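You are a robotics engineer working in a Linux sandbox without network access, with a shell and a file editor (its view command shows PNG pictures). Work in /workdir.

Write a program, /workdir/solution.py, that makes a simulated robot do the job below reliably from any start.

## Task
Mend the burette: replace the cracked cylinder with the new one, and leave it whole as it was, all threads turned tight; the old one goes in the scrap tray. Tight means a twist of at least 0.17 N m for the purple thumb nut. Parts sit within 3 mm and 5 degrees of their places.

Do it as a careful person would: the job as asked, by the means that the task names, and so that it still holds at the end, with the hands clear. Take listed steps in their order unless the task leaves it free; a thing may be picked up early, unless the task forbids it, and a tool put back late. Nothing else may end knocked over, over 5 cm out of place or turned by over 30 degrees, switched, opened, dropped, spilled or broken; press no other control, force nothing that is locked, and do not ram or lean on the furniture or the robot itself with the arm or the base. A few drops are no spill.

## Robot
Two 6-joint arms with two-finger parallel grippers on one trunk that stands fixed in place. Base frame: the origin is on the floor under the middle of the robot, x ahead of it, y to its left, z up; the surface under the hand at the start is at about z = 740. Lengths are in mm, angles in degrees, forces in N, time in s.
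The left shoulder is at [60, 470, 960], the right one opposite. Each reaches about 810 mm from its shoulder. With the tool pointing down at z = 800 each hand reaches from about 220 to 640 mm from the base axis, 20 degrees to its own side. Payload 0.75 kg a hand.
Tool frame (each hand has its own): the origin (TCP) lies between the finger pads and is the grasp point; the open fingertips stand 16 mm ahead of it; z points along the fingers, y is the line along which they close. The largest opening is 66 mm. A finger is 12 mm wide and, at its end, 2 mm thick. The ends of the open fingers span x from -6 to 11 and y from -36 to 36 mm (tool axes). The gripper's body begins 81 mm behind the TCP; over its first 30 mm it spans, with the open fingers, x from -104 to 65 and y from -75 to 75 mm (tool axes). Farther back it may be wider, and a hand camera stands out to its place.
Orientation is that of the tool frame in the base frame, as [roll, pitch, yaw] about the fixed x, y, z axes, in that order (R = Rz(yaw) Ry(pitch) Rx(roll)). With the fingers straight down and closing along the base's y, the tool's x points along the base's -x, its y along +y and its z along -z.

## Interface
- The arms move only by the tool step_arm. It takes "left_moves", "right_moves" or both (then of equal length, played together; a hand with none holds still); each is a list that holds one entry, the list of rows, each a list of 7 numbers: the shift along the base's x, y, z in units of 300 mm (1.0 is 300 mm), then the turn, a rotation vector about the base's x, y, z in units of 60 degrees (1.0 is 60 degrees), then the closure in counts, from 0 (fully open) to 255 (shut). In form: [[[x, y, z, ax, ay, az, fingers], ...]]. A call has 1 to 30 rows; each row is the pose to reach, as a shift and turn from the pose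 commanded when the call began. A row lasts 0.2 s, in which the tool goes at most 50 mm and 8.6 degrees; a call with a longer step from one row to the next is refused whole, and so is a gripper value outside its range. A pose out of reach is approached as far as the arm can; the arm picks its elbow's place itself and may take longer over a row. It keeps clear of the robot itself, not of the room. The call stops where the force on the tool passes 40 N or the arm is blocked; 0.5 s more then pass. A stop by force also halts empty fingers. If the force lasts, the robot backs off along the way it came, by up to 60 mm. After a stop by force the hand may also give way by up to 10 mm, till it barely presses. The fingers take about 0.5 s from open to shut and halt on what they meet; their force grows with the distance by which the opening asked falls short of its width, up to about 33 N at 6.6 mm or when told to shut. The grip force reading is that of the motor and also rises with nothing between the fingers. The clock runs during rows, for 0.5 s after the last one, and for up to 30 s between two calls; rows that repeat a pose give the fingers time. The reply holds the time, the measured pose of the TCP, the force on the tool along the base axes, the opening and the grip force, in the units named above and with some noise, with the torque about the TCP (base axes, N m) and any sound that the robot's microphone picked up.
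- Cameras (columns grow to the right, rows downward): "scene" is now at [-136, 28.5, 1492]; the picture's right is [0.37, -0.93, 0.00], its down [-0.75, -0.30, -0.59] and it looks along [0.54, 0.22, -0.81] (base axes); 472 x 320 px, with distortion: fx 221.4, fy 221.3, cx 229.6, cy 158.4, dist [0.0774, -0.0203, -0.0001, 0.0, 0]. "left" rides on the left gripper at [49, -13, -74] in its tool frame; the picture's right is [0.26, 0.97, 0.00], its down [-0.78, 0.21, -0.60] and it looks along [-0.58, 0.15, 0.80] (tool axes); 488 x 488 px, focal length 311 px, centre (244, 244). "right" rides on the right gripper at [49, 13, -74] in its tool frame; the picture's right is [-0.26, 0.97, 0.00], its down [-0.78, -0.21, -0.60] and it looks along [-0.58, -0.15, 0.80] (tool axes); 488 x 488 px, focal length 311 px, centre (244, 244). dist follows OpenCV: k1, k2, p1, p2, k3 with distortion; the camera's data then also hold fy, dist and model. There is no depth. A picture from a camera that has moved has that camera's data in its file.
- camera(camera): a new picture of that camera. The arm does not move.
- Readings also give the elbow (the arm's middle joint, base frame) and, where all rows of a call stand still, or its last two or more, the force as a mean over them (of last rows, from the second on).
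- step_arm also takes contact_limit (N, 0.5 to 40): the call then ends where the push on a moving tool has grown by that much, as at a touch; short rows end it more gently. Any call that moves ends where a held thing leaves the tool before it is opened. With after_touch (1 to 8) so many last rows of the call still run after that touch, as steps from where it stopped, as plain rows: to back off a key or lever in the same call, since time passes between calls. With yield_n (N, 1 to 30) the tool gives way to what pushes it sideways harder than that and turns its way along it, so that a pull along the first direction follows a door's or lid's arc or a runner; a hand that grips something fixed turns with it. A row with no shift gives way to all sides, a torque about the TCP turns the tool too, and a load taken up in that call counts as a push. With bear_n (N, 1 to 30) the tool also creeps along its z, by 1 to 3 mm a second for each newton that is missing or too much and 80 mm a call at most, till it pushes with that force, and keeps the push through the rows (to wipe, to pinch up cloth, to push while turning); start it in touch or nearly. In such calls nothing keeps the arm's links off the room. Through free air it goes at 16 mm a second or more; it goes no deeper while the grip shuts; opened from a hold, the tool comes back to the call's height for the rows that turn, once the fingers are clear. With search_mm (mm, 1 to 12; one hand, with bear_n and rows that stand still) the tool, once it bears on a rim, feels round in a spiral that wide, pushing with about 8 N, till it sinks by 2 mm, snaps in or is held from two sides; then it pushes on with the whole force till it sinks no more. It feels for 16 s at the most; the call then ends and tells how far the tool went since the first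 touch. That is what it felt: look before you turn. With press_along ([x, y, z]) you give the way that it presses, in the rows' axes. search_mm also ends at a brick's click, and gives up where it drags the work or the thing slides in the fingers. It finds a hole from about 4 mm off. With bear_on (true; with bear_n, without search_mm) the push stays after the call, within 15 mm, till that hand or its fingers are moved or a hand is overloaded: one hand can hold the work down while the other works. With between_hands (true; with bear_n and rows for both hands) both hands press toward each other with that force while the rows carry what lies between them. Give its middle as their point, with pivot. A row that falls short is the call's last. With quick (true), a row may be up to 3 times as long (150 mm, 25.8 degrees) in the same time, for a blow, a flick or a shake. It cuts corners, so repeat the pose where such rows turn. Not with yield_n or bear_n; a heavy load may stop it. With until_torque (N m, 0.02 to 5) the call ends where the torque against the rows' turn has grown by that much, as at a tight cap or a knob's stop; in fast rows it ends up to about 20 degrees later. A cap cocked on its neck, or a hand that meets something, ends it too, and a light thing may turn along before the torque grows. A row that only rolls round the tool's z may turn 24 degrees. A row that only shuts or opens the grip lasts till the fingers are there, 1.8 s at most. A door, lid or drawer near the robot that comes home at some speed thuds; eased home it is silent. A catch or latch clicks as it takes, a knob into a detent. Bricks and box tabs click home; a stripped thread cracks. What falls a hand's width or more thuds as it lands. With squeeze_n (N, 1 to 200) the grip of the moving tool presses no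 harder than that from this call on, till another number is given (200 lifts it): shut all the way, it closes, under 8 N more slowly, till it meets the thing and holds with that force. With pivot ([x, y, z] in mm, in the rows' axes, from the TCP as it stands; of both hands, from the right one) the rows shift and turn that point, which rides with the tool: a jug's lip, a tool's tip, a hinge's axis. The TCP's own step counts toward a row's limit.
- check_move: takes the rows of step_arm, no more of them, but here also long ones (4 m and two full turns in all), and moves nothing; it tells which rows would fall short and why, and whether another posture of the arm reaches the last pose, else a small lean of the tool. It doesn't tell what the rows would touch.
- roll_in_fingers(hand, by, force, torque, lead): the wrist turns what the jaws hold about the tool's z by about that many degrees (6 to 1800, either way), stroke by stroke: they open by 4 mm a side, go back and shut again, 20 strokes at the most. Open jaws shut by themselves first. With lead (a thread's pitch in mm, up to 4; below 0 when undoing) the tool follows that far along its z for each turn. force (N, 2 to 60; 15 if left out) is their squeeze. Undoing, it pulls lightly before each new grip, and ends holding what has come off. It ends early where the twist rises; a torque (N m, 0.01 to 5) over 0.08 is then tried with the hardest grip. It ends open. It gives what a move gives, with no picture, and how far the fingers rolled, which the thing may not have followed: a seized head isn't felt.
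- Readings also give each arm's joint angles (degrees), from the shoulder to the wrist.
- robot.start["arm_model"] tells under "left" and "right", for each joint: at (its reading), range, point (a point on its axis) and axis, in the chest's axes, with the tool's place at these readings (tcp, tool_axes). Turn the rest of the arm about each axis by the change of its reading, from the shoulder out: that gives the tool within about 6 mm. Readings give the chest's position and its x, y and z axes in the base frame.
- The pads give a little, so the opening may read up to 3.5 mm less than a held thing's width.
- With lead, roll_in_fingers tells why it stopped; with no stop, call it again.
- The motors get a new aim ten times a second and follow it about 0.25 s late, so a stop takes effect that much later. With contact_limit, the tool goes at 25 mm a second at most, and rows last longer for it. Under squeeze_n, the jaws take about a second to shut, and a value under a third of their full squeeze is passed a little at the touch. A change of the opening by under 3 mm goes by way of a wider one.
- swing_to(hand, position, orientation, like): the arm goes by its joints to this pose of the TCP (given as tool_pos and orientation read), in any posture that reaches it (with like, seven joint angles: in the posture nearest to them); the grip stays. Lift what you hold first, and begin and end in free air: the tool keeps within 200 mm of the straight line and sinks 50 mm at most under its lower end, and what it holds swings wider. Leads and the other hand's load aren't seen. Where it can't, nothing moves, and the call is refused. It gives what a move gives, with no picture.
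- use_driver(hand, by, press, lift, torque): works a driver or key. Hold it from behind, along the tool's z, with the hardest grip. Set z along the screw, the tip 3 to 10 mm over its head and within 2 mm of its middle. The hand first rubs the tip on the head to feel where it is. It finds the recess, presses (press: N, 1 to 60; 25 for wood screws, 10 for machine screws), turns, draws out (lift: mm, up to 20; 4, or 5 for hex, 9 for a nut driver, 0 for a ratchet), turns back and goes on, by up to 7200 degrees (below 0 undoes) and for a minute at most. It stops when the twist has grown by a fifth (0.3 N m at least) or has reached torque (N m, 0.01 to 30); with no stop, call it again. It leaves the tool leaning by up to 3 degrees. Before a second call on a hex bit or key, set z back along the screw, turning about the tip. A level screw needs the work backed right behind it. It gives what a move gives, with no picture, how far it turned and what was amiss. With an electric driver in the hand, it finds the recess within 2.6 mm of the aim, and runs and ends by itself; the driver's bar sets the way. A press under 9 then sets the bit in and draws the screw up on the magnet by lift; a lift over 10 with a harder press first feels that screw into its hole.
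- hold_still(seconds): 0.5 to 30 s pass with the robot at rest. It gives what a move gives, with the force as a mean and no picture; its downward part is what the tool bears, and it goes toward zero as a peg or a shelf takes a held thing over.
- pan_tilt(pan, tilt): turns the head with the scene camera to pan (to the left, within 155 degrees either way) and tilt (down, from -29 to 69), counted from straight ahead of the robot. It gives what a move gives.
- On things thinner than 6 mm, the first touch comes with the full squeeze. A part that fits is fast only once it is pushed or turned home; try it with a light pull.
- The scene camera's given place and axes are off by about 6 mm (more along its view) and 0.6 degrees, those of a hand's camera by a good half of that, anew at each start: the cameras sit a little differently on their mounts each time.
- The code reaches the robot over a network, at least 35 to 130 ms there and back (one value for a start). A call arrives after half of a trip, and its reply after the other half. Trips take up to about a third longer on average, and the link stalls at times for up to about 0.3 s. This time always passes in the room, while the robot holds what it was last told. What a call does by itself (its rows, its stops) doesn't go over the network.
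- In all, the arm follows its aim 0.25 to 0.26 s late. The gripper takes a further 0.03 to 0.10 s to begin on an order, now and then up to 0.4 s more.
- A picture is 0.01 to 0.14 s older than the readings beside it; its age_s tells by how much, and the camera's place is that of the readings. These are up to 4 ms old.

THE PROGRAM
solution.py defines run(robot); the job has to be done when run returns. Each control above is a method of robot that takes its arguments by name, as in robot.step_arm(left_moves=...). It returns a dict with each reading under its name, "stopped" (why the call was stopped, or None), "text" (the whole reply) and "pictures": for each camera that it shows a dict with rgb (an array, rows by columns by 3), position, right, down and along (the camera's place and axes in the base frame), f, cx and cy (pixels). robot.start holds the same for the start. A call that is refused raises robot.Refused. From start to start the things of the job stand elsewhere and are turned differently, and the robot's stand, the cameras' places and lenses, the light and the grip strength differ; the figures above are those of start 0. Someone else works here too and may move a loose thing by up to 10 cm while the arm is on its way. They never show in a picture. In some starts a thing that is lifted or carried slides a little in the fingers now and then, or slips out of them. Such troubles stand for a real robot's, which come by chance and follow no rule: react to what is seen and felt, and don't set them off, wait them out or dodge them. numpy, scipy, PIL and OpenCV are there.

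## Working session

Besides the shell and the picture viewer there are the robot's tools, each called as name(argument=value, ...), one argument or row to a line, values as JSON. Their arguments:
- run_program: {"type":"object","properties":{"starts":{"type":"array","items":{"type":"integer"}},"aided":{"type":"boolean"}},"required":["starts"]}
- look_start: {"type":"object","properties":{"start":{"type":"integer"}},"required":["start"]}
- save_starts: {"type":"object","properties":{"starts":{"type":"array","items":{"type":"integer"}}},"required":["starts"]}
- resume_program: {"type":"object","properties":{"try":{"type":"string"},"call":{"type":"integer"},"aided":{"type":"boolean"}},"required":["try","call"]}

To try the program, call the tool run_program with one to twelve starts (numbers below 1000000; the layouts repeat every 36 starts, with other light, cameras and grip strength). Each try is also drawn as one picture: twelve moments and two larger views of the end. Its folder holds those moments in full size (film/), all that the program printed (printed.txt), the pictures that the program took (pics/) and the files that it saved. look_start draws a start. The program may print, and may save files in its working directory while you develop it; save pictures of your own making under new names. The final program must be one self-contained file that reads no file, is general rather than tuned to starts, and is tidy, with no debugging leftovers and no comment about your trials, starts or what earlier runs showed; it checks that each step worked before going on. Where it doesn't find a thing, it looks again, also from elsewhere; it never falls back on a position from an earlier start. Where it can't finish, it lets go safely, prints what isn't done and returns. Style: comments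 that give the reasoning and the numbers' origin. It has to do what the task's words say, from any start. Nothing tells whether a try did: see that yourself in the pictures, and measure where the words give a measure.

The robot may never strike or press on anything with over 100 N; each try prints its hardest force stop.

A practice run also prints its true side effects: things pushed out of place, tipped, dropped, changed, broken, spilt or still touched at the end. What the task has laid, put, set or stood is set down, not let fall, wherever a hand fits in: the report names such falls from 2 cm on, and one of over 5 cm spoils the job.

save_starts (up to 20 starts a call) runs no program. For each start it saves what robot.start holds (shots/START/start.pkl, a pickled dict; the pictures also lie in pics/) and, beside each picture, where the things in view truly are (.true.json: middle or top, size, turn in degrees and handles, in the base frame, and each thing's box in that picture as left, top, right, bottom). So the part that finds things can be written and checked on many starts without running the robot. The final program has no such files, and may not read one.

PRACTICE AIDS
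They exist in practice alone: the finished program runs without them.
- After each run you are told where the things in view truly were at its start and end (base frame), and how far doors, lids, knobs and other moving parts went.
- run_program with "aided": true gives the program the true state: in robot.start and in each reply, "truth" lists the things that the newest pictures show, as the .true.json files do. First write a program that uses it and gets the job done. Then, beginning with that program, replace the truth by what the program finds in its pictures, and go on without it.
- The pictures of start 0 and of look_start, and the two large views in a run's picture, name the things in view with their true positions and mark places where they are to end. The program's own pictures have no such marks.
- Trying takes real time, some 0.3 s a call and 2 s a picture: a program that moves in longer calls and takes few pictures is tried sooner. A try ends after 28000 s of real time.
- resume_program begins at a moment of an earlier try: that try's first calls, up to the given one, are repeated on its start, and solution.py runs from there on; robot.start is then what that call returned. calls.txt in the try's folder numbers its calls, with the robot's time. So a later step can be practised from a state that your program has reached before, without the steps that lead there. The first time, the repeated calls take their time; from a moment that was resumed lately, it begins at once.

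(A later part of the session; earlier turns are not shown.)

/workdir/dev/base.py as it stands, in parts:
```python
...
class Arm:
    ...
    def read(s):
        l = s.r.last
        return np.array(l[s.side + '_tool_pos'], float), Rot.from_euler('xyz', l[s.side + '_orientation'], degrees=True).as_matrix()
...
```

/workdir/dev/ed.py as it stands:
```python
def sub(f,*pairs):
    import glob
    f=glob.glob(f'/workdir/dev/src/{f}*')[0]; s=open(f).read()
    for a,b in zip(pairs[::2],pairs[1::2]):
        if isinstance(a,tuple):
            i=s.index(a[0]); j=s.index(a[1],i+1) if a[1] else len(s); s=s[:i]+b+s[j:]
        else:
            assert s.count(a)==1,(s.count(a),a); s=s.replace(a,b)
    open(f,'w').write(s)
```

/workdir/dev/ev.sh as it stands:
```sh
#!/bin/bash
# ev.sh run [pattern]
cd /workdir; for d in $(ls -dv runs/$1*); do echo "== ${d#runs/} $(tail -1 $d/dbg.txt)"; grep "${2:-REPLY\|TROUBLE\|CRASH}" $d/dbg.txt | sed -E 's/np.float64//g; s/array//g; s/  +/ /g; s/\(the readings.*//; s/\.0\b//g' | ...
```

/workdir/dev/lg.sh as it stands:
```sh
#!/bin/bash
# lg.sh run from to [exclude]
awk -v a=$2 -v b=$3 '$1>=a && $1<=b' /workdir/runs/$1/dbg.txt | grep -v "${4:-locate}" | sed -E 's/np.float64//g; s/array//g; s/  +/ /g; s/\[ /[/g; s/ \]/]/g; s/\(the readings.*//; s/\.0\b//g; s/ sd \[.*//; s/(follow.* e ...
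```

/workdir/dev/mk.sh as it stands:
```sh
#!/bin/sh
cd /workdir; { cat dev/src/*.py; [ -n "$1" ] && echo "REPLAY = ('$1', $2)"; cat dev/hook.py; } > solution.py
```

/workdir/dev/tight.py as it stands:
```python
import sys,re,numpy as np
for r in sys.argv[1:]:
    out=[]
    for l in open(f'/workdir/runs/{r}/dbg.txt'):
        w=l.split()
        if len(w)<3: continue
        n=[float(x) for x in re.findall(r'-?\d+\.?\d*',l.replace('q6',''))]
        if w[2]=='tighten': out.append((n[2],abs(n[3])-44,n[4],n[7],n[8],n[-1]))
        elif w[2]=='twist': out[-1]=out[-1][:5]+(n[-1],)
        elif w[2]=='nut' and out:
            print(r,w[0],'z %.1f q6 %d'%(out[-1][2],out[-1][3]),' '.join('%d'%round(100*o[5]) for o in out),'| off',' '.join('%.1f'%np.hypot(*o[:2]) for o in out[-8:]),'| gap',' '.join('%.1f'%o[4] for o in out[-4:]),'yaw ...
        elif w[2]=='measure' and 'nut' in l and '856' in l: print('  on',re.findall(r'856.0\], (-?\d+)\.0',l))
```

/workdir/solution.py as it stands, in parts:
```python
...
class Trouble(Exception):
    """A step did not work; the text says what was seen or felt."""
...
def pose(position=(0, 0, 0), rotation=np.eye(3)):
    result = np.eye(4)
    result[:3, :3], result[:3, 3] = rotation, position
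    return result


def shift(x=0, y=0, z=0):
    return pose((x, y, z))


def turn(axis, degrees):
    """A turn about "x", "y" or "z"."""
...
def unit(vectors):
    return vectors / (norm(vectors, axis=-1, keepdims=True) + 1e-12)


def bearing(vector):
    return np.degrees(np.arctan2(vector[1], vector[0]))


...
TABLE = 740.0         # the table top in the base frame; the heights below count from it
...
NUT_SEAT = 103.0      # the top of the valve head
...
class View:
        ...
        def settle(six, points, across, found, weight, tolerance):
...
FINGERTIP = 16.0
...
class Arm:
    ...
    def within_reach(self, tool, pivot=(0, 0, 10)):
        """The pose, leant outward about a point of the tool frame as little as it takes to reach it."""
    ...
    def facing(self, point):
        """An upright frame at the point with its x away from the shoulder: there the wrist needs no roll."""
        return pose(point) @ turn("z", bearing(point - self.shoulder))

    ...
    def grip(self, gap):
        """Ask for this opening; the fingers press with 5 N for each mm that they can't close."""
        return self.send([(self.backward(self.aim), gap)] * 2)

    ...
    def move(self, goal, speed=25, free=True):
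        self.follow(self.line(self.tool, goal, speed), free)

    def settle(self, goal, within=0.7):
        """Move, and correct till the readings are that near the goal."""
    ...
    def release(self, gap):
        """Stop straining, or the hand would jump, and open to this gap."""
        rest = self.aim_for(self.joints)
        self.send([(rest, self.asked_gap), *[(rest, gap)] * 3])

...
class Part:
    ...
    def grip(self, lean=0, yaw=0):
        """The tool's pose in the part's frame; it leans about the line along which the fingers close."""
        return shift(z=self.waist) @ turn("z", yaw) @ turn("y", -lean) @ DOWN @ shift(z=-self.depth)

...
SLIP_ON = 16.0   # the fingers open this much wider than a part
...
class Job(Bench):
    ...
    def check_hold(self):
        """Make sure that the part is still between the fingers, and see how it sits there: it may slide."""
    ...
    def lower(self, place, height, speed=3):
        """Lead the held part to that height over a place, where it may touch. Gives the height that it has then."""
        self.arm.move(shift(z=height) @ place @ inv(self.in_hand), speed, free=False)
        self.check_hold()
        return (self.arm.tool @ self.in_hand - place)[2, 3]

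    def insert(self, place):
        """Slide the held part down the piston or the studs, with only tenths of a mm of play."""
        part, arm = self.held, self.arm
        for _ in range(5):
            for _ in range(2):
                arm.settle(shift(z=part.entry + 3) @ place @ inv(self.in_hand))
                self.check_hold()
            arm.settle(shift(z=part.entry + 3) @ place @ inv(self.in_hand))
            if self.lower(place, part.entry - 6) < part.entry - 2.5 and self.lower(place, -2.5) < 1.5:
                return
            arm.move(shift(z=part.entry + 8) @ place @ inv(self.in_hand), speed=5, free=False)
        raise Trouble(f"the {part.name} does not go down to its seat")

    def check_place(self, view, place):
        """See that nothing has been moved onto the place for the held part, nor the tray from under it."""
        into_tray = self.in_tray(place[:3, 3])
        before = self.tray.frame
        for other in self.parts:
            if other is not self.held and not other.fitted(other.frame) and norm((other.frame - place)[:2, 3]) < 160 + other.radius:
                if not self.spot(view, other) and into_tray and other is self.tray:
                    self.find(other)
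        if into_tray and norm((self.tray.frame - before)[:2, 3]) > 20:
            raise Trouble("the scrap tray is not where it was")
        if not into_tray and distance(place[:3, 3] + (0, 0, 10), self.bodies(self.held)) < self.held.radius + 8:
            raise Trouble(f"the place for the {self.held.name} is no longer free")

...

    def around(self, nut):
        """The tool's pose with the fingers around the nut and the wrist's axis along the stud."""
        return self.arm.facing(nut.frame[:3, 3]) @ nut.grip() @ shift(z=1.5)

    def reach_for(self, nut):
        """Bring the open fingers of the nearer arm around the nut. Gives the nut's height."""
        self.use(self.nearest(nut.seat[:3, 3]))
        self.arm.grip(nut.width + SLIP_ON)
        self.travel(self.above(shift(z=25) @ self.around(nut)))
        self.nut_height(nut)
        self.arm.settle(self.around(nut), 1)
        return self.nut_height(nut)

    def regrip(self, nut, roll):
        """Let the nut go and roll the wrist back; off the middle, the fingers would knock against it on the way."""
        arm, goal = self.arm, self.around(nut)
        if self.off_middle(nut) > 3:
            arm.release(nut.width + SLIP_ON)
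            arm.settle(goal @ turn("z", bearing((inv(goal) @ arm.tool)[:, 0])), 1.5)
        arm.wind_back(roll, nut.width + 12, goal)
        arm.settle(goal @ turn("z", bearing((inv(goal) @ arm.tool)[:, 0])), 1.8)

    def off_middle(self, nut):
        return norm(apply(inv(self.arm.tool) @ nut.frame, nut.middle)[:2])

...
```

View /workdir/dev/m.png

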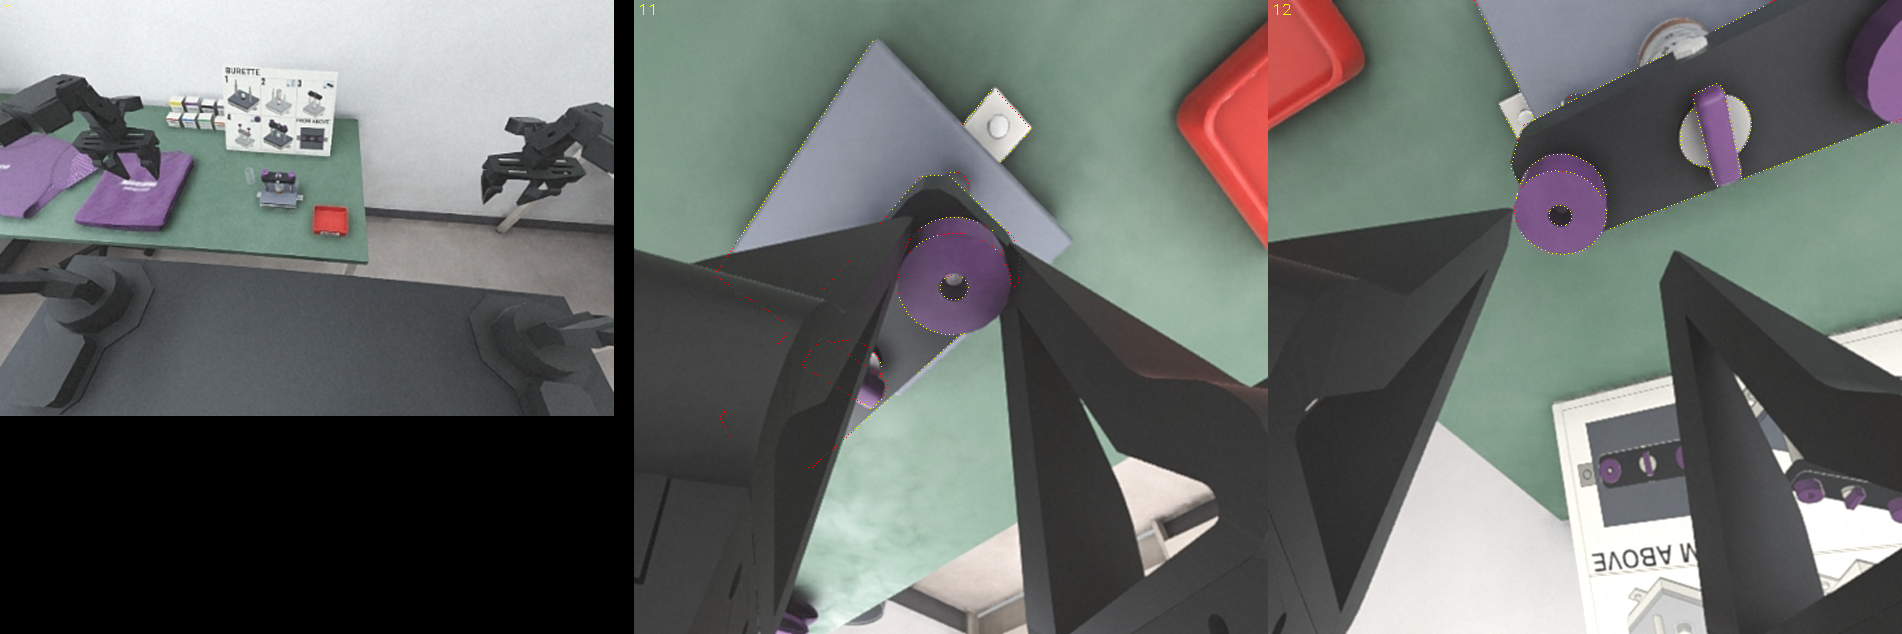

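```bash
cd /workdir; python3 - <<'E'
exec(open('/workdir/dev/ed.py').read())
sub('60',('    def insert(self, place):','    def check_place'),'''    def insert(self, seat):
        """Slide the held part down the piston or the studs. There is under 1 mm of play, so retries aim that far aside."""
        part, arm = self.held, self.arm
        ahead = unit(arm.tool[:3, 0] * (1, 1, 0))  # first along the line of sight, where the camera judges worst
        for along, across in ((0, 0), (0.7, 0), (-0.7, 0), (0, 0.7), (0, -0.7), (1.5, 0), (-1.5, 0)):
            place = pose(along * ahead + across * np.cross((0, 0, 1), ahead)) @ seat
            for _ in range(2):
                arm.settle(shift(z=part.entry + 3) @ place @ inv(self.in_hand))
                self.check_hold()
            arm.settle(shift(z=part.entry + 3) @ place @ inv(self.in_hand))
            if self.lower(place, part.entry - 6) < part.entry - 2.5 and self.lower(place, -2.5) < 1.5:
                return
            arm.move(shift(z=part.entry + 8) @ place @ inv(self.in_hand), speed=5, free=False)
        raise Trouble(f"the {part.name} does not go down to its seat")

''',
('    def around(self, nut):','    def reach_for'),'''    def around(self, nut):
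        """The tool's pose with the fingers around the nut and the wrist's axis along the stud."""
        tool = self.arm.facing(nut.frame[:3, 3]) @ nut.grip() @ shift(z=1.5)
        return shift(z=max(0, 3.5 - self.tip_room(self.arm.within_reach(tool)))) @ tool

    @staticmethod
    def tip_room(tool):
        """How far the fingertips, 20 mm from the wrist's axis, pass over the valve head when it rolls in this pose."""
        return tool[2, 3] - FINGERTIP - 20 * norm(tool[:2, 2]) - TABLE - NUT_SEAT

''',
'''        """Let the nut go and roll the wrist back; off the middle, the fingers would knock against it on the way."""
        arm, goal = self.arm, self.around(nut)
        if self.off_middle(nut) > 3:
            arm.release(nut.width + SLIP_ON)
            arm.settle(goal @ turn("z", bearing((inv(goal) @ arm.tool)[:, 0])), 1.5)
''','''        """Let the nut go and roll the wrist back; off the middle or too low, the fingers would catch on the way."""
        arm, goal = self.arm, self.around(nut)
        if self.off_middle(nut) > 3 or self.tip_room(arm.tool) < 2:
            arm.release(nut.width + SLIP_ON)
            arm.settle(shift(z=1) @ goal @ turn("z", bearing((inv(goal) @ arm.tool)[:, 0])), 1.4)
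''')
E
dev/mk.sh; python3 -c "import ast;ast.parse(open('/workdir/solution.py').read())"
```

```text
(no output)
```

run_program(
  starts=[1004,1005,1009,1010,2012,2013,2014,2015,2016,2017,2018,2019],
)

```text
start 1004: the program ran to its end; ended at 670 s after 407 calls; force stops 0; side effects: none; picture: runs/026_start1004/film.png
truly, at the start (base frame, mm): new cylinder middle [558.0, 235.0, 770.0], turned 141.0 degrees; valve head middle [500.0, 120.0, 841.0], turned -90.0 degrees; purple thumb nut middle [500.0, 164.0, 850.0], turned -90.0 degrees; purple thumb nut middle [500.0, 76.0, 850.0], turned -90.0 degrees; cracked cylinder middle [500.0, 120.0, 798.0], turned -90.0 degrees; scrap top [400.0, -60.0, 744.0], turned -90.0 degrees; scrap tray middle [400.0, -60.0, 754.0], turned -90.0 degrees
truly, at the end (base frame, mm): new cylinder middle [500.0, 119.0, 798.0], turned -91.0 degrees; valve head middle [500.0, 119.0, 841.0], turned -91.0 degrees; purple thumb nut middle [500.0, 164.0, 850.0], turned 89.0 degrees; purple thumb nut middle [500.0, 76.0, 850.0], turned 131.0 degrees; cracked cylinder middle [399.0, -61.0, 774.0], turned -60.0 degrees; scrap top [400.0, -60.0, 744.0], turned -90.0 degrees; folded purple works t-shirt middle [507.0, 605.0, 769.0], turned -89.0 degrees; folded purple works t-shirt middle [502.0, 607.0, 749.0], turned -91.0 degrees
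The burette is mended.

start 1005: the program ran to its end; ended at 701 s after 401 calls; force stops 0; side effects: none; picture: runs/026_start1005/film.png
truly, at the start (base frame, mm): new cylinder middle [501.0, -184.0, 770.0], turned 85.0 degrees; valve head middle [450.0, 20.0, 841.0], turned -90.0 degrees; purple thumb nut middle [450.0, 64.0, 850.0], turned -90.0 degrees; purple thumb nut middle [450.0, -24.0, 850.0], turned -90.0 degrees; cracked cylinder middle [450.0, 20.0, 798.0], turned -90.0 degrees; scrap top [383.0, -129.0, 744.0], turned 76.0 degrees; scrap tray middle [383.0, -129.0, 754.0], turned 76.0 degrees
truly, at the end (base frame, mm): new cylinder middle [450.0, 20.0, 798.0], turned -92.0 degrees; valve head middle [450.0, 20.0, 841.0], turned -91.0 degrees; purple thumb nut middle [450.0, 64.0, 850.0], turned 77.0 degrees; purple thumb nut middle [450.0, -24.0, 850.0], turned 170.0 degrees; cracked cylinder middle [384.0, -128.0, 774.0], turned -119.0 degrees; scrap top [383.0, -129.0, 744.0], turned 76.0 degrees; folded purple works t-shirt middle [457.0, 505.0, 769.0], turned -89.0 degrees; folded purple works t-shirt middle [452.0, 507.0, 749.0], turned -91.0 degrees; scrap tray middle [383.0, -129.0, 754.0], turned 76.0 degrees
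The burette is mended.

start 1009: the program ran to its end; ended at 714 s after 413 calls; force stops 0; side effects: none; picture: runs/026_start1009/film.png
truly, at the start (base frame, mm): new cylinder middle [362.0, -96.0, 770.0], turned -20.0 degrees; valve head middle [450.0, 20.0, 841.0], turned -90.0 degrees; purple thumb nut middle [450.0, 64.0, 850.0], turned -90.0 degrees; purple thumb nut middle [450.0, -24.0, 850.0], turned -90.0 degrees; cracked cylinder middle [450.0, 20.0, 798.0], turned -90.0 degrees; scrap top [530.0, -177.0, 744.0], turned 166.0 degrees; scrap tray middle [530.0, -177.0, 754.0], turned 166.0 degrees
truly, at the end (base frame, mm): valve head middle [449.0, 20.0, 841.0], turned -90.0 degrees; purple thumb nut middle [450.0, 64.0, 850.0], turned 84.0 degrees; purple thumb nut middle [450.0, -24.0, 850.0], turned 100.0 degrees; cracked cylinder middle [540.0, -179.0, 774.0], turned -134.0 degrees; scrap top [530.0, -177.0, 744.0], turned 166.0 degrees; folded purple works t-shirt middle [457.0, 505.0, 769.0], turned -89.0 degrees; folded purple works t-shirt middle [452.0, 507.0, 749.0], turned -91.0 degrees; scrap tray middle [530.0, -177.0, 754.0], turned 166.0 degrees
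The burette is mended.

start 1010: the program ran to its end; ended at 692 s after 423 calls; force stops 0; side effects: none; picture: runs/026_start1010/film.png
truly, at the start (base frame, mm): new cylinder middle [469.0, -82.0, 770.0], turned -156.0 degrees; valve head middle [500.0, 170.0, 841.0], turned -90.0 degrees; purple thumb nut middle [500.0, 214.0, 850.0], turned -90.0 degrees; purple thumb nut middle [500.0, 126.0, 850.0], turned -90.0 degrees; cracked cylinder middle [500.0, 170.0, 798.0], turned -90.0 degrees; scrap top [434.0, 20.0, 744.0], turned 158.0 degrees; scrap tray middle [434.0, 20.0, 754.0], turned 158.0 degrees
truly, at the end (base frame, mm): new cylinder middle [500.0, 170.0, 798.0], turned -90.0 degrees; valve head middle [500.0, 170.0, 841.0], turned -91.0 degrees; purple thumb nut middle [500.0, 214.0, 850.0], turned 101.0 degrees; purple thumb nut middle [500.0, 126.0, 850.0], turned 101.0 degrees; cracked cylinder middle [435.0, 18.0, 774.0], turned -66.0 degrees; scrap top [434.0, 20.0, 744.0], turned 158.0 degrees; folded purple works t-shirt middle [507.0, 655.0, 769.0], turned -89.0 degrees; folded purple works t-shirt middle [502.0, 657.0, 749.0], turned -91.0 degrees
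Trying again: the new cylinder is not where it was.
The burette is mended.

start 2012: the program ran to its end; ended at 767 s after 448 calls; force stops 1, the hardest at 40 N; side effects: none; picture: runs/026_start2012/film.png
truly, at the start (base frame, mm): new cylinder middle [558.0, 235.0, 770.0], turned 141.0 degrees; valve head middle [500.0, 120.0, 841.0], turned -90.0 degrees; purple thumb nut middle [500.0, 164.0, 850.0], turned -90.0 degrees; purple thumb nut middle [500.0, 76.0, 850.0], turned -90.0 degrees; cracked cylinder middle [500.0, 120.0, 798.0], turned -90.0 degrees; scrap top [400.0, -60.0, 744.0], turned -90.0 degrees; scrap tray middle [400.0, -60.0, 754.0], turned -90.0 degrees
truly, at the end (base frame, mm): new cylinder middle [500.0, 121.0, 798.0], turned -91.0 degrees; valve head middle [500.0, 120.0, 841.0], turned -90.0 degrees; purple thumb nut middle [500.0, 164.0, 850.0], turned 103.0 degrees; purple thumb nut middle [500.0, 76.0, 850.0], turned 34.0 degrees; cracked cylinder middle [400.0, -60.0, 774.0], turned -60.0 degrees; scrap top [400.0, -60.0, 744.0], turned -90.0 degrees; folded purple works t-shirt middle [507.0, 605.0, 769.0], turned -89.0 degrees; folded purple works t-shirt middle [502.0, 607.0, 749.0], turned -91.0 degrees
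Trying again: the left arm was stopped: stopped in row 4 (left hand): the force on the tool passed its limit at 40 N (the readings are from after the stop); the commanded pose is now the measured one.
Trying again: the right thumb nut is not seen on its stud.
The burette is mended.

start 2013: the program ran to its end; ended at 800 s after 488 calls; force stops 0; side effects: none; picture: runs/026_start2013/film.png
truly, at the start (base frame, mm): new cylinder middle [501.0, -184.0, 770.0], turned 85.0 degrees; valve head middle [450.0, 20.0, 841.0], turned -90.0 degrees; purple thumb nut middle [450.0, 64.0, 850.0], turned -90.0 degrees; purple thumb nut middle [450.0, -24.0, 850.0], turned -90.0 degrees; cracked cylinder middle [450.0, 20.0, 798.0], turned -90.0 degrees; scrap top [383.0, -129.0, 744.0], turned 76.0 degrees; scrap tray middle [383.0, -129.0, 754.0], turned 76.0 degrees
truly, at the end (base frame, mm): new cylinder middle [450.0, 20.0, 798.0], turned -92.0 degrees; valve head middle [450.0, 20.0, 841.0], turned -91.0 degrees; purple thumb nut middle [450.0, 64.0, 850.0], turned 77.0 degrees; purple thumb nut middle [450.0, -24.0, 850.0], turned -174.0 degrees; cracked cylinder middle [385.0, -127.0, 774.0], turned -120.0 degrees; scrap top [383.0, -129.0, 744.0], turned 76.0 degrees; folded purple works t-shirt middle [457.0, 505.0, 769.0], turned -89.0 degrees; folded purple works t-shirt middle [452.0, 507.0, 749.0], turned -91.0 degrees; scrap tray middle [383.0, -129.0, 754.0], turned 76.0 degrees
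Trying again: the left arm was stopped: stopped in row 10 (left hand): the held thing left the tool; the commanded pose is now the measured one.
The burette is mended.

start 2014: the program ran to its end; ended at 749 s after 438 calls; force stops 0; side effects: none; picture: runs/026_start2014/film.png
truly, at the start (base frame, mm): new cylinder middle [521.0, -101.0, 770.0], turned -19.0 degrees; valve head middle [450.0, 120.0, 841.0], turned -90.0 degrees; purple thumb nut middle [450.0, 164.0, 850.0], turned -90.0 degrees; purple thumb nut middle [450.0, 76.0, 850.0], turned -90.0 degrees; cracked cylinder middle [450.0, 120.0, 798.0], turned -90.0 degrees; scrap top [404.0, -43.0, 744.0], turned 32.0 degrees; scrap tray middle [404.0, -43.0, 754.0], turned 32.0 degrees; burette leaflet middle [703.0, 58.0, 873.0], turned -84.0 degrees
truly, at the end (base frame, mm): valve head middle [450.0, 120.0, 841.0], turned -91.0 degrees; purple thumb nut middle [450.0, 164.0, 850.0], turned 107.0 degrees; purple thumb nut middle [450.0, 76.0, 850.0], turned 96.0 degrees; cracked cylinder middle [403.0, -44.0, 774.0], turned -45.0 degrees; scrap top [404.0, -43.0, 744.0], turned 32.0 degrees; folded purple works t-shirt middle [457.0, 605.0, 769.0], turned -89.0 degrees; folded purple works t-shirt middle [452.0, 607.0, 749.0], turned -91.0 degrees
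The burette is mended.

start 2015: the program ran to its end; ended at 715 s after 421 calls; force stops 0; side effects: none; picture: runs/026_start2015/film.png
truly, at the start (base frame, mm): new cylinder middle [316.0, -55.0, 770.0], turned -67.0 degrees; valve head middle [450.0, 20.0, 841.0], turned -90.0 degrees; purple thumb nut middle [450.0, 64.0, 850.0], turned -90.0 degrees; purple thumb nut middle [450.0, -24.0, 850.0], turned -90.0 degrees; cracked cylinder middle [450.0, 20.0, 798.0], turned -90.0 degrees; scrap top [350.0, -160.0, 744.0], turned -90.0 degrees; scrap tray middle [350.0, -160.0, 754.0], turned -90.0 degrees; burette leaflet middle [675.0, 26.0, 873.0], turned -69.0 degrees
truly, at the end (base frame, mm): new cylinder middle [449.0, 20.0, 798.0], turned -90.0 degrees; valve head middle [450.0, 20.0, 841.0], turned -91.0 degrees; purple thumb nut middle [450.0, 64.0, 850.0], turned 76.0 degrees; purple thumb nut middle [450.0, -24.0, 850.0], turned 107.0 degrees; cracked cylinder middle [352.0, -159.0, 774.0], turned -105.0 degrees; scrap top [350.0, -160.0, 744.0], turned -90.0 degrees; folded purple works t-shirt middle [457.0, 505.0, 769.0], turned -89.0 degrees; folded purple works t-shirt middle [452.0, 507.0, 749.0], turned -91.0 degrees; scrap tray middle [350.0, -160.0, 754.0], turned -90.0 degrees
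The burette is mended.

start 2016: the program ran to its end; ended at 602 s after 367 calls; force stops 0; side effects: none; picture: runs/026_start2016/film.png
truly, at the start (base frame, mm): new cylinder middle [361.0, 49.0, 770.0], turned -40.0 degrees; valve head middle [450.0, 170.0, 841.0], turned -90.0 degrees; purple thumb nut middle [450.0, 214.0, 850.0], turned -90.0 degrees; purple thumb nut middle [450.0, 126.0, 850.0], turned -90.0 degrees; cracked cylinder middle [450.0, 170.0, 798.0], turned -90.0 degrees; scrap top [570.0, 68.0, 744.0], turned 89.0 degrees; scrap tray middle [570.0, 68.0, 754.0], turned 89.0 degrees
truly, at the end (base frame, mm): new cylinder middle [450.0, 170.0, 798.0], turned -92.0 degrees; valve head middle [450.0, 170.0, 841.0], turned -91.0 degrees; purple thumb nut middle [450.0, 214.0, 850.0], turned 86.0 degrees; purple thumb nut middle [450.0, 126.0, 850.0], turned 75.0 degrees; cracked cylinder middle [570.0, 67.0, 774.0], turned -45.0 degrees; scrap top [570.0, 68.0, 744.0], turned 89.0 degrees; folded purple works t-shirt middle [457.0, 655.0, 769.0], turned -89.0 degrees; folded purple works t-shirt middle [452.0, 657.0, 749.0], turned -91.0 degrees
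The burette is mended.

start 2017: the program ran to its end; ended at 747 s after 456 calls; force stops 0; side effects: none; picture: runs/026_start2017/film.png
truly, at the start (base frame, mm): new cylinder middle [362.0, -96.0, 770.0], turned -20.0 degrees; valve head middle [450.0, 20.0, 841.0], turned -90.0 degrees; purple thumb nut middle [450.0, 64.0, 850.0], turned -90.0 degrees; purple thumb nut middle [450.0, -24.0, 850.0], turned -90.0 degrees; cracked cylinder middle [450.0, 20.0, 798.0], turned -90.0 degrees; scrap top [530.0, -177.0, 744.0], turned 166.0 degrees; scrap tray middle [530.0, -177.0, 754.0], turned 166.0 degrees
truly, at the end (base frame, mm): new cylinder middle [450.0, 20.0, 798.0], turned -90.0 degrees; valve head middle [450.0, 19.0, 841.0], turned -90.0 degrees; purple thumb nut middle [450.0, 64.0, 850.0], turned 103.0 degrees; purple thumb nut middle [450.0, -24.0, 850.0], turned 108.0 degrees; cracked cylinder middle [529.0, -177.0, 774.0], turned -136.0 degrees; scrap top [530.0, -177.0, 744.0], turned 166.0 degrees; folded purple works t-shirt middle [457.0, 505.0, 769.0], turned -89.0 degrees; folded purple works t-shirt middle [452.0, 507.0, 749.0], turned -91.0 degrees; scrap tray middle [530.0, -177.0, 754.0], turned 166.0 degrees
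The burette is mended.

start 2018: the program ran to its end; ended at 684 s after 403 calls; force stops 0; side effects: none; picture: runs/026_start2018/film.png
truly, at the start (base frame, mm): new cylinder middle [469.0, -81.0, 770.0], turned -156.0 degrees; valve head middle [500.0, 170.0, 841.0], turned -90.0 degrees; purple thumb nut middle [500.0, 214.0, 850.0], turned -90.0 degrees; purple thumb nut middle [500.0, 126.0, 850.0], turned -90.0 degrees; cracked cylinder middle [500.0, 170.0, 798.0], turned -90.0 degrees; scrap top [434.0, 20.0, 744.0], turned 158.0 degrees; scrap tray middle [434.0, 20.0, 754.0], turned 158.0 degrees
truly, at the end (base frame, mm): valve head middle [500.0, 170.0, 841.0], turned -91.0 degrees; purple thumb nut middle [500.0, 214.0, 850.0], turned 83.0 degrees; purple thumb nut middle [500.0, 126.0, 850.0], turned 98.0 degrees; cracked cylinder middle [435.0, 18.0, 774.0], turned -66.0 degrees; scrap top [434.0, 20.0, 744.0], turned 159.0 degrees; folded purple works t-shirt middle [507.0, 655.0, 769.0], turned -89.0 degrees; folded purple works t-shirt middle [502.0, 657.0, 749.0], turned -91.0 degrees
Trying again: the new cylinder is not where it was.
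The burette is mended.

start 2019: the program ran to its end; ended at 686 s after 403 calls; force stops 0; side effects: none; picture: runs/026_start2019/film.png
truly, at the start (base frame, mm): new cylinder middle [375.0, 179.0, 770.0], turned 80.0 degrees; valve head middle [450.0, 120.0, 841.0], turned -90.0 degrees; purple thumb nut middle [450.0, 164.0, 850.0], turned -90.0 degrees; purple thumb nut middle [450.0, 76.0, 850.0], turned -90.0 degrees; cracked cylinder middle [450.0, 120.0, 798.0], turned -90.0 degrees; scrap top [389.0, -32.0, 744.0], turned -129.0 degrees; scrap tray middle [389.0, -32.0, 754.0], turned -129.0 degrees; burette leaflet middle [719.0, 80.0, 873.0], turned -99.0 degrees
truly, at the end (base frame, mm): valve head middle [450.0, 120.0, 841.0], turned -91.0 degrees; purple thumb nut middle [450.0, 164.0, 850.0], turned 101.0 degrees; purple thumb nut middle [450.0, 76.0, 850.0], turned 79.0 degrees; cracked cylinder middle [389.0, -33.0, 774.0], turned -54.0 degrees; scrap top [389.0, -32.0, 744.0], turned -129.0 degrees; folded purple works t-shirt middle [457.0, 605.0, 769.0], turned -89.0 degrees; folded purple works t-shirt middle [452.0, 607.0, 749.0], turned -91.0 degrees
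The burette is mended.
```

```bash
cd /workdir; python3 dev/ins.py 026 nut 200; python3 dev/ins.py 026 valve 200 | grep "x(\|^[0-9]";  python3 dev/ins.py 026 new 200 | grep "x(\|^[0-9]"; dev/ev.sh 026 "TROUBLE\|CRASH" 120 | grep -v "^==" ; python3 dev/tight.py $(ls -d runs/026_* | xargs -n1 basename) | cut -c1-200 | head -40
```

```text
start1004 |l IN(-0.3 -0.1 1.0 t0) IN(-0.1 -0.1 0.0 t1) |r IN(-0.4 -0.1 0.9 t0) IN(-0.4 -0.1 1.0 t0)
start1005 |l IN(-0.2 -0.1 0.2 t1) IN(0.1 0.0 0.3 t0) |r IN(-0.7 0.1 1.1 t1) IN(-0.3 -0.0 1.2 t0)
start1009 |l IN(0.2 0.1 0.4 t1) IN(0.3 -0.3 0.5 t1) |r IN(-0.3 -0.1 0.2 t0) IN(-0.5 -0.0 0.2 t1)
start1010 |l IN(-0.1 -0.1 -0.1 t1) IN(-0.1 -0.1 0.1 t0) |r IN(0.3 0.0 0.1 t1) IN(0.1 0.0 0.3 t1)
start2012 |l IN(0.3 0.1 0.4 t1) IN(0.7 0.2 0.5 t1) |r IN(-0.8 -0.1 1.7 t0) IN(-0.8 -0.1 1.6 t0) x(0.0 0.4 6.3 t1) x(0.3 -0.0 6.2 t2) x(-0.2 -0.3 5.5 t4) x(-0.5 0.1 5.5 t1) IN(-1.8 -0.4 1.3 t0) IN(-2.0 -0.5 1.4 
start2013 |l IN(-0.2 -0.1 0.2 t1) IN(0.4 -0.0 0.2 t0) |r IN(-0.6 -0.2 0.7 t0) IN(-0.8 -0.3 0.7 t1)
start2014 |l x(1.2 -0.5 4.8 t0) IN(0.1 -0.2 0.3 t0) IN(0.0 -0.2 0.3 t1) |r IN(-0.2 0.4 2.0 t0) IN(0.3 0.2 -0.4 t0)
start2015 |l IN(0.3 0.0 0.5 t0) IN(1.0 0.0 0.5 t0) |r IN(-0.5 -0.1 0.4 t0) IN(-0.4 -0.1 0.5 t0)
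start2016 |l IN(-0.0 0.0 0.2 t1) IN(0.4 -0.2 0.2 t0) |r IN(0.1 0.0 -0.3 t0) IN(0.2 0.0 -0.3 t0)
start2017 |l IN(0.4 0.0 0.3 t1) IN(0.5 0.1 0.3 t1) |r IN(-0.2 -0.1 0.2 t1) IN(-0.2 -0.2 0.1 t1)
start2018 |l IN(-0.2 -0.1 0.1 t0) IN(-0.3 -0.1 0.1 t0) |r IN(0.1 -0.0 -0.1 t1) IN(0.5 -0.2 0.1 t0)
start2019 |l IN(0.0 -0.2 0.1 t1) IN(-0.0 -0.1 0.0 t1) |r x(-0.4 0.2 6.3 t0) IN(0.5 0.2 -0.6 t0) IN(0.7 0.1 -0.6 t0)
47 [-0.07 -0.06  0.31] [0.54 0.14 0.45]
start1004 |v x(-0.6 -0.2 26.6 t0) IN(0.0 -0.3 19.2 t0) IN(0.5 -0.3 0.2 t0)
12 [ 0.53 -0.04  0.63] [0.22 0.3  0.35]
12 [0.04 0.12 0.27] [0.15 0.2  0.24]
151 281s TROUBLE the new cylinder is not where it was
39 82s TROUBLE the left arm was stopped: stopped in row 4 (left hand): the force on the tool passed its limit at 40 N 
58 125s TROUBLE the right thumb nut is not seen on its stud
127 254s TROUBLE the left arm was stopped: stopped in row 10 (left hand): the held thing left the tool; the commanded po
144 276s TROUBLE the new cylinder is not where it was
026_start1004 296 z 122.7 q6 -151 6 2 -1 3 -2 6 8 -2 7 6 7 6 6 7 3 7 7 14 | off 0.5 0.6 0.8 0.9 0.8 1.1 1.1 1.2 | gap 23.2 23.2 23.2 23.2 yaw []
026_start1004 309 z 123.3 q6 106 20 19 25 29 32 34 44 54 | off 0.5 0.5 0.5 0.7 0.7 0.7 0.7 0.6 | gap 23.5 23.2 23.2 23.2 yaw []
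026_start1004 398 z 122.3 q6 -152 10 7 9 4 5 3 8 5 7 11 14 20 16 19 20 26 27 26 26 28 31 31 44 42 44 36 | off 0.9 1.0 0.9 0.8 1.0 0.7 0.7 1.1 | gap 24.1 24.1 24.1 24.1 yaw []
026_start1004 406 z 123.9 q6 155 52 | off 1.0 | gap 23.5 yaw []
026_start1005 298 z 122.4 q6 -151 5 4 2 1 6 4 8 5 1 4 2 3 2 4 1 3 7 18 | off 1.6 1.5 1.3 0.9 0.8 0.6 0.6 0.4 | gap 23.8 23.8 23.8 23.8 yaw []
026_start1005 312 z 123.7 q6 101 16 33 43 39 32 22 47 | off 1.4 1.7 1.6 2.0 2.2 2.5 3.0 | gap 23.8 23.8 23.4 23.4 yaw []
026_start1005 391 z 123.1 q6 156 4 6 2 5 2 2 3 4 5 7 10 11 16 20 20 21 20 20 22 25 27 29 34 38 37 | off 0.8 0.8 0.6 0.6 0.6 0.8 0.6 0.8 | gap 24.2 24.2 23.8 23.8 yaw []
026_start1005 400 z 125.2 q6 -134 39 36 44 46 | off 0.5 0.5 0.4 0.8 | gap 23.0 23.0 23.4 23.4 yaw []
026_start1009 312 z 122.8 q6 -152 6 5 4 3 3 3 5 3 4 3 4 4 4 6 3 5 2 11 | off 0.9 1.0 1.1 1.5 1.5 1.4 1.4 1.3 | gap 23.9 23.9 23.6 23.6 yaw []
026_start1009 322 z 123.2 q6 116 16 30 32 43 46 | off 0.5 0.5 0.7 0.7 0.8 | gap 23.2 23.2 23.2 23.2 yaw []
026_start1009 399 z 124.3 q6 153 4 4 6 6 3 2 5 4 5 7 8 10 15 14 18 21 22 24 26 29 25 32 32 | off 0.9 1.0 0.9 0.7 0.7 0.6 0.5 0.4 | gap 23.2 23.2 23.2 23.2 yaw []
026_start1009 412 z 125.2 q6 -126 27 19 36 39 45 | off 0.6 0.8 0.6 0.6 0.7 | gap 23.2 23.2 23.2 23.2 yaw []
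026_start1010 320 z 122.1 q6 -151 2 -2 -3 4 5 4 5 4 1 3 -4 4 5 6 8 2 8 19 | off 0.9 0.9 0.7 0.5 0.4 0.2 0.2 0.4 | gap 23.7 23.7 23.7 23.7 yaw []
026_start1010 332 z 124.8 q6 113 19 30 33 44 35 27 50 | off 0.5 0.4 0.4 0.4 0.4 1.0 0.7 | gap 23.9 23.8 23.4 23.2 yaw []
026_start1010 411 z 121.4 q6 -153 1 4 4 2 2 9 7 6 5 5 13 12 6 17 18 21 21 16 26 27 31 27 33 | off 0.5 0.6 0.6 0.6 0.6 0.6 0.6 0.6 | gap 23.2 23.2 23.2 23.2 yaw []
026_start1010 422 z 122.0 q6 120 17 30 39 40 43 51 | off 1.0 1.2 1.3 1.4 1.6 1.7 | gap 23.2 23.2 23.2 23.4 yaw []
026_start2012 313 z 122.8 q6 -152 7 2 1 10 4 4 6 6 6 4 5 2 5 2 2 4 4 9 | off 0.6 0.6 0.5 0.3 0.2 0.2 0.1 0.1 | gap 23.6 23.6 23.6 23.6 yaw []
026_start2012 322 z 122.0 q6 122 15 23 33 45 | off 0.9 1.3 1.3 1.3 | gap 23.4 23.4 23.3 23.3 yaw []
026_start2012 447 z 126.4 q6 141 38 36 47 | off 1.2 1.0 1.2 | gap 23.6 23.8 23.9 yaw []
026_start2013 362 z 124.0 q6 -151 5 6 1 2 5 0 4 8 5 4 8 9 7 8 6 5 3 8 | off 0.7 0.8 1.3 1.3 1.4 1.2 1.3 1.3 | gap 23.1 23.1 23.1 23.1 yaw []
026_start2013 373 z 121.3 q6 98 10 27 26 13 44 51 | off 0.9 1.1 1.4 0.8 0.7 0.6 | gap 23.8 23.5 23.1 23.3 yaw []
026_start2013 470 z 123.9 q6 154 3 3 3 1 1 3 6 4 4 4 5 11 7 11 15 16 17 20 23 25 | off 1.4 1.1 1.0 0.9 0.8 0.7 0.6 0.5 | gap 23.5 23.5 23.5 23.5 yaw []
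026_start2013 487 z 123.7 q6 -91 22 25 24 34 31 33 33 40 43 48 | off 0.4 0.4 0.4 0.4 0.6 0.5 0.6 0.6 | gap 23.5 23.5 23.5 23.5 yaw []
026_start2014 340 z 122.2 q6 -151 -1 11 7 5 1 2 4 0 2 0 1 5 8 7 1 4 9 18 | off 0.5 0.5 0.4 0.4 0.4 0.4 0.4 0.4 | gap 23.1 23.1 23.1 23.1 yaw []
026_start2014 350 z 123.6 q6 127 23 28 26 37 46 | off 1.3 1.1 1.0 1.0 0.8 | gap 23.4 23.4 23.4 23.1 yaw []
026_start2014 428 z 122.4 q6 -150 1 6 3 4 7 2 2 2 3 1 9 7 10 9 17 19 13 25 31 24 31 | off 0.8 0.7 0.6 0.7 0.3 0.2 0.2 0.2 | gap 23.4 23.4 23.4 23.1 yaw []
026_start2014 437 z 123.0 q6 123 14 32 40 45 | off 0.8 1.1 1.0 1.1 | gap 23.4 23.4 23.1 23.1 yaw []
026_start2015 319 z 123.5 q6 -152 3 0 3 2 0 2 3 3 4 4 1 6 7 5 7 9 8 14 | off 1.2 1.3 1.5 1.5 1.5 1.8 1.9 1.8 | gap 23.0 23.0 23.0 23.0 yaw []
026_start2015 331 z 123.2 q6 102 14 27 23 33 43 42 54 | off 1.1 1.2 1.1 1.2 1.4 1.3 1.1 | gap 23.0 23.0 23.0 23.0 yaw []
026_start2015 420 z 122.3 q6 141 6 6 7 4 2 -2 2 5 8 12 15 16 14 22 21 24 25 30 36 35 35 42 50 | off 1.0 1.1 1.0 1.0 1.0 1.1 1.1 1.0 | gap 23.8 23.8 23.8 23.8 yaw []
026_start2016 270 z 121.1 q6 -152 8 7 6 3 0 7 8 4 8 -1 2 8 5 5 4 1 5 8 | off 0.9 0.7 0.6 0.6 0.4 0.0 0.2 0.3 | gap 23.6 23.6 23.6 23.6 yaw []
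026_start2016 282 z 122.0 q6 101 15 27 38 43 31 29 48 | off 0.8 1.1 1.2 1.5 1.6 2.1 2.3 | gap 23.9 23.9 23.2 23.2 yaw []
026_start2016 352 z 122.0 q6 -150 1 4 3 7 3 5 7 7 6 5 10 3 6 15 14 17 22 29 24 21 24 | off 0.9 0.8 0.7 0.5 0.5 0.4 0.4 0.5 | gap 23.6 23.6 23.6 23.2 yaw []
026_start2016 366 z 123.8 q6 98 29 31 38 26 18 34 35 41 45 | off 0.9 1.0 1.1 1.3 1.0 1.0 1.0 0.9 | gap 23.2 23.2 23.2 23.2 yaw []
026_start2017 339 z 122.9 q6 -151 5 3 6 10 10 3 3 1 1 8 2 8 3 1 9 9 9 26 | off 1.0 0.8 0.8 0.7 0.6 0.5 0.4 0.5 | gap 23.6 23.6 23.6 23.6 yaw []
026_start2017 348 z 122.5 q6 133 27 33 41 45 | off 1.3 1.1 1.0 0.9 | gap 23.2 23.2 23.2 23.2 yaw []
026_start2017 444 z 122.1 q6 156 5 6 1 6 7 5 5 2 5 7 9 11 12 18 19 19 23 20 25 28 32 32 32 35 40 | off 0.8 0.8 0.9 0.9 0.7 0.9 0.7 0.6 | gap 23.9 23.6 23.6 23.6 yaw []
026_start2017 455 z 125.1 q6 -134 27 34 42 46 | off 0.4 0.3 0.3 0.2 | gap 23.2 23.2 23.2 23.2 yaw []
026_start2018 301 z 122.8 q6 -152 6 6 11 5 0 2 0 -2 1 0 -2 2 5 7 13 2 6 12 | off 0.8 0.7 0.6 0.6 0.5 0.5 0.4 0.3 | gap 23.8 23.8 23.8 23.8 yaw []
026_start2018 310 z 123.6 q6 123 11 31 43 52 | off 1.1 0.9 0.9 0.9 | gap 23.3 23.3 23.3 23.3 yaw []
```

```bash
cd /workdir; dev/lg.sh 026_start2012 1 64 xxx 170
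```

```text
1 2s follow left [290.6 399.4 1040.5] err [0.6 -0.6 0.5] F [0.7, -1, 3] gap 66 
2 5s follow right [291.1 -399.5 1039.4] err [1.1 0.5 -0.6] F [-1, 0, -1] gap 66 
4 6s search 1 [(0.65, ([502., 122., 740.])), (0.57, ([502., 122., 740.])), (0.57, ([502., 122., 740.]))]
4 6s burette [503.3 122.1 740. -0. -0. 0.7] 0.9 45
4 6s leaflet 225 30 0 0.64
4 6s search 1 [(0.55, ([408., -54., 740.])), (0.52, ([408., -58., 740.])), (0.52, ([408., -58., 740.]))]
4 6s scrap tray [408. -54. 740. 0. 0. -90.]
4 6s search 1 [(0.63, ([564. , 238. , 740.0])), (0.19, ([532. , -174. , 740.0])), (0.18, ([524. , -174. , 740.0]))]
4 6s new cylinder [564. 238. 740.0 0. 0. 0.]
5 13s follow left [429.1 167. 976.3] err [-1.5 1.2 3.1] F [-4.8, 4.2, -1.6] gap 66 
9 16s mount left [-2.5 -0.5 -3.8 -0.4 0.4 -0.4] 0.9 [51.3 -14.6 -76.2]
10 16s locate left pic 4 [0.4 4.0 3.0 -4.3 2.9 2.1] share 0.8 257
11 20s follow left [458.5 99.1 912.3] err [-0.3 1.5 4.5] F [-12.3, 12.9, -2.2] gap 66 
12 20s locate left pic 5 [-0.9 0.2 0.2 0.1 0.2 0.1] share 0.9 255
13 24s follow left [503.8 172.9 904.3] err [-0.4 0.1 -3.4] F [12, -9.5, 2.5] gap 66 
14 24s locate left pic 6 [-1.3 0.4 -0.6 -0.2 0.0 -0.0] share 0.9 341
16 29s follow left [503.2 79.4 892.2] err [0.3 0.4 2.8] F [6, -5.2, 2.1] gap 40 
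17 29s locate left pic 7 [-0.4 0.5 -0.2 -0.0 0.0 0.0] share 0.9 58
17 29s nut pic 7 [0.3 -0.0 0.9 0.0 0.6 0.] share 1.0 110 height 0.9 []
18 31s follow left [503.4 79.0 866.2] err [0.3 0.2 1.8] F [-13.8, 11.8, -1.9] gap 40 
19 32s follow left [502.9 78.7 865.8] err [-0.1 -0.1 1.4] F [-1.8, 2.2, 0.5] gap 40 
20 32s locate left pic 8 [-0.4 0.6 -0.6 -0.0 0.0 0.1] share 0.9 94
20 32s nut pic 8 [-0.0 -0.1 -0.9 0.1 0.4 0.] share 0.9 122 height 0.0 []
21 36s follow left [502.4 79.4 860.0] err [-0.7 0.5 -4.3] F [-2.2, 2.4, -2.1] gap 36 
22 37s follow left [502.9 79.4 861.9] err [-0.1 0.6 -2.5] F [-9.8, 8.8, -3.5] gap 36 
23 41s undo tool [-1.1 -42.8 122.2] tilt [4.1 -3.3] q6 159.4 gap 23.5 32.1 [11.7, -11.6, 3.9] [0.17, -0.02, -0.0]
24 41s locate left pic 9 [-0.0 0.3 0.0 -0.0 -0.0 0.0] share 0.9 119
24 41s nut pic 9 [0.0 0.3 1.1 -0.6 0.0 -0.] share 0.7 61 height 1.1 []
26 45s follow left [502.7 78.7 862.2] err [-0.3 -0.1 -3.1] F [3.9, -3.3, -1.4] gap 40.5 
27 46s follow left [503.4 78.4 869.5] err [0.3 -0.4 4.0] F [-3.3, 3.6, -0.8] gap 40.5 
28 48s follow left [503.1 79.4 864.0] err [0.0 0.6 -1.4] F [10.3, -8.3, 0.8] gap 40.5 
29 52s follow left [502.7 79.0 864.5] err [-0.3 0.2 0.0] F [8.5, -6.6, 0.2] gap 36.5 
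30 57s undo tool [-0.7 -43.2 124.3] tilt [4.4 -3.7] q6 159.1 gap 23.6 18.2 [13.5, -13.7, 5.1] [0.3, 0.15, -0.0]
31 57s locate left pic 10 [-0.2 0.2 -0.0 -0.0 -0.0 0.0] share 0.9 119
31 57s nut pic 10 [0.0 0.3 0.7 -0.5 0.1 0.] share 0.8 65 height 1.9 []
32 62s follow left [503.0 78.6 865.1] err [-0.1 -0.1 0.7] F [1.5, -2.2, -0.5] gap 36.6 
33 66s undo tool [-0.4 -43.3 126.0] tilt [4.4 -3.8] q6 159.1 gap 23.6 17.7 [-2.3, 0.5, -0.2] [0.21, 0.2, -0.0]
34 66s locate left pic 11 [0.3 0.0 -0.0 -0.0 0.0 0.0] share 0.9 116
34 66s nut pic 11 [0.0 0.3 1.2 -0.5 0.2 0.] share 0.8 64 height 3.1 []
35 72s follow left [503.5 78.7 863.7] err [0.3 -0.0 -0.8] F [9, -8, 1.9] gap 36.6 
36 76s undo tool [-0.5 -43.3 123.5] tilt [4.4 -3.7] q6 159.3 gap 23.6 17.5 [16.2, -15.4, 4.7] [0.24, 0.25, -0.0]
37 76s locate left pic 12 [-0.0 0.3 0.0 -0.0 -0.0 0.0] share 0.9 118
37 76s nut pic 12 [0.0 0.4 0.6 -0.7 0.3 0.] share 0.8 66 height 3.7 []
38 81s follow left [473.9 62.2 859.6] err [-29.1 -16.5 -5.5] F [-18.7, -1.6, 6.3] gap 36.6 
39 82s REPLY step_arm stopped in row 4 (left hand): the force on the tool passed its limit at 40 N 
39 82s follow left [473.0 62.7 860.0] err [-30.0 -16.1 -5.2] F [0.2, -1.1, 2.9] gap 36.9 stopped in row 4 (left hand): the force on the tool passed its limit at 40 N 
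39 82s TROUBLE the left arm was stopped: stopped in row 4 (left hand): the force on the tool passed its limit at 40 N 
40 84s follow left [473.3 62.8 892.9] err [0.5 -0.0 -3.0] F [-4.7, 5.3, -2.6] gap 36.6 
42 91s follow left [501.3 79.3 880.9] err [-1.5 0.2 -13.3] F [10.3, -8.5, -1.7] gap 40.6 
43 91s locate left pic 13 [-0.3 0.2 0.2 0.0 0.0 -0.0] share 0.8 69
43 91s nut pic 13 [-0.0 0. -0.3 0.0 0.1 0.] share 0.9 117 height 3.4 []
44 93s follow left [504.5 78.3 875.6] err [1.4 -0.5 10.7] F [10.2, -9.8, 2.7] gap 40.6 
45 94s follow left [503.5 78.4 863.0] err [0.3 -0.4 -1.8] F [11.9, -11, 0] gap 40.6 
46 96s follow left [502.9 78.9 866.7] err [-0.2 0.1 1.8] F [10.1, -8.6, 1.8] gap 40.6 
47 97s follow left [503.1 78.8 864.8] err [0.0 -0. -0.0] F [5.9, -5.8, 0.2] gap 40.6 
48 97s locate left pic 14 [-0.2 0.4 -0.1 -0.0 0.0 -0.0] share 0.9 93
48 97s nut pic 14 [0.0 -0.1 0.0 0.0 0.1 0.] share 0.9 126 height 3.4 []
49 101s follow left [503.3 79. 866.2] err [0.2 0.1 1.3] F [0.4, -0.5, -1.7] gap 36.6 
50 105s undo tool [-1.0 -43.3 126.0] tilt [4.7 -3.5] q6 159.8 gap 23.6 18.9 [2.1, -3, 0] [0.26, 0.17, -0.0]
51 105s locate left pic 15 [-0.0 0.3 0.0 -0.1 -0.0 0.0] share 0.9 118
51 105s nut pic 15 [-0.1 0.3 1.5 -0.5 -0.0 -0.] share 0.8 64 height 4.9 []
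52 110s follow left [503.1 78.8 866.4] err [0.0 -0.0 0.0] F [7.2, -6.1, 0.3] gap 36.6 
53 114s undo tool [-0.8 -43.2 125.8] tilt [4.8 -3.6] q6 159.9 gap 23.6 17.8 [-9.5, 8.8, 0.7] [-0.05, -0.1, -0.0]
54 114s locate left pic 16 [0.1 0.0 0.0 -0.0 0. 0.0] share 0.9 117
54 114s nut pic 16 [-0.1 0.3 1.0 -0.5 0.0 0.] share 0.8 64 height 6.0 []
55 116s pull rise -0.2 F [21.3, -18.1, -1.5] []
56 120s follow left [503.1 78.9 866.5] err [0.0 0.0 -0.9] F [3.6, -3.3, -0.6] gap 36.4 
57 125s undo tool [-0.7 -42.6 128.1] tilt [4.7 -3.8] q6 159.8 gap 23.6 18.3 [-9.5, 7.7, 0] [-0.01, -0.17, 0.0]
58 125s locate left pic 17 [-0.0 0.0 -0.0 -0.0 -0. -0.0] share 0.9 119
58 125s nut pic 17 [0.1 0.4 5.2 -0.9 0.3 -0.] share 0.4 37 height 11.3 []
58 125s TROUBLE the right thumb nut is not seen on its stud
60 128s follow left [503.6 79.8 898.2] err [0.7 0.1 2.1] F [11.1, -10.1, 2.7] gap 39.7 
62 135s follow left [503.0 79.1 895.0] err [0.2 0.1 -1.4] F [5.4, -4, -0.4] gap 39.7 
63 135s locate left pic 18 [-0.2 0.2 -0.0 -0.0 0.0 0.] share 0.9 51
63 135s nut pic 18 [0.1 0.2 0.2 -0.2 0.3 0.] share 1.0 112 height 6.2 []
64 137s follow left [503.5 78.5 870.9] err [0.4 -0.3 3.2] F [-5.6, 4.7, -1.3] gap 39.7 
```

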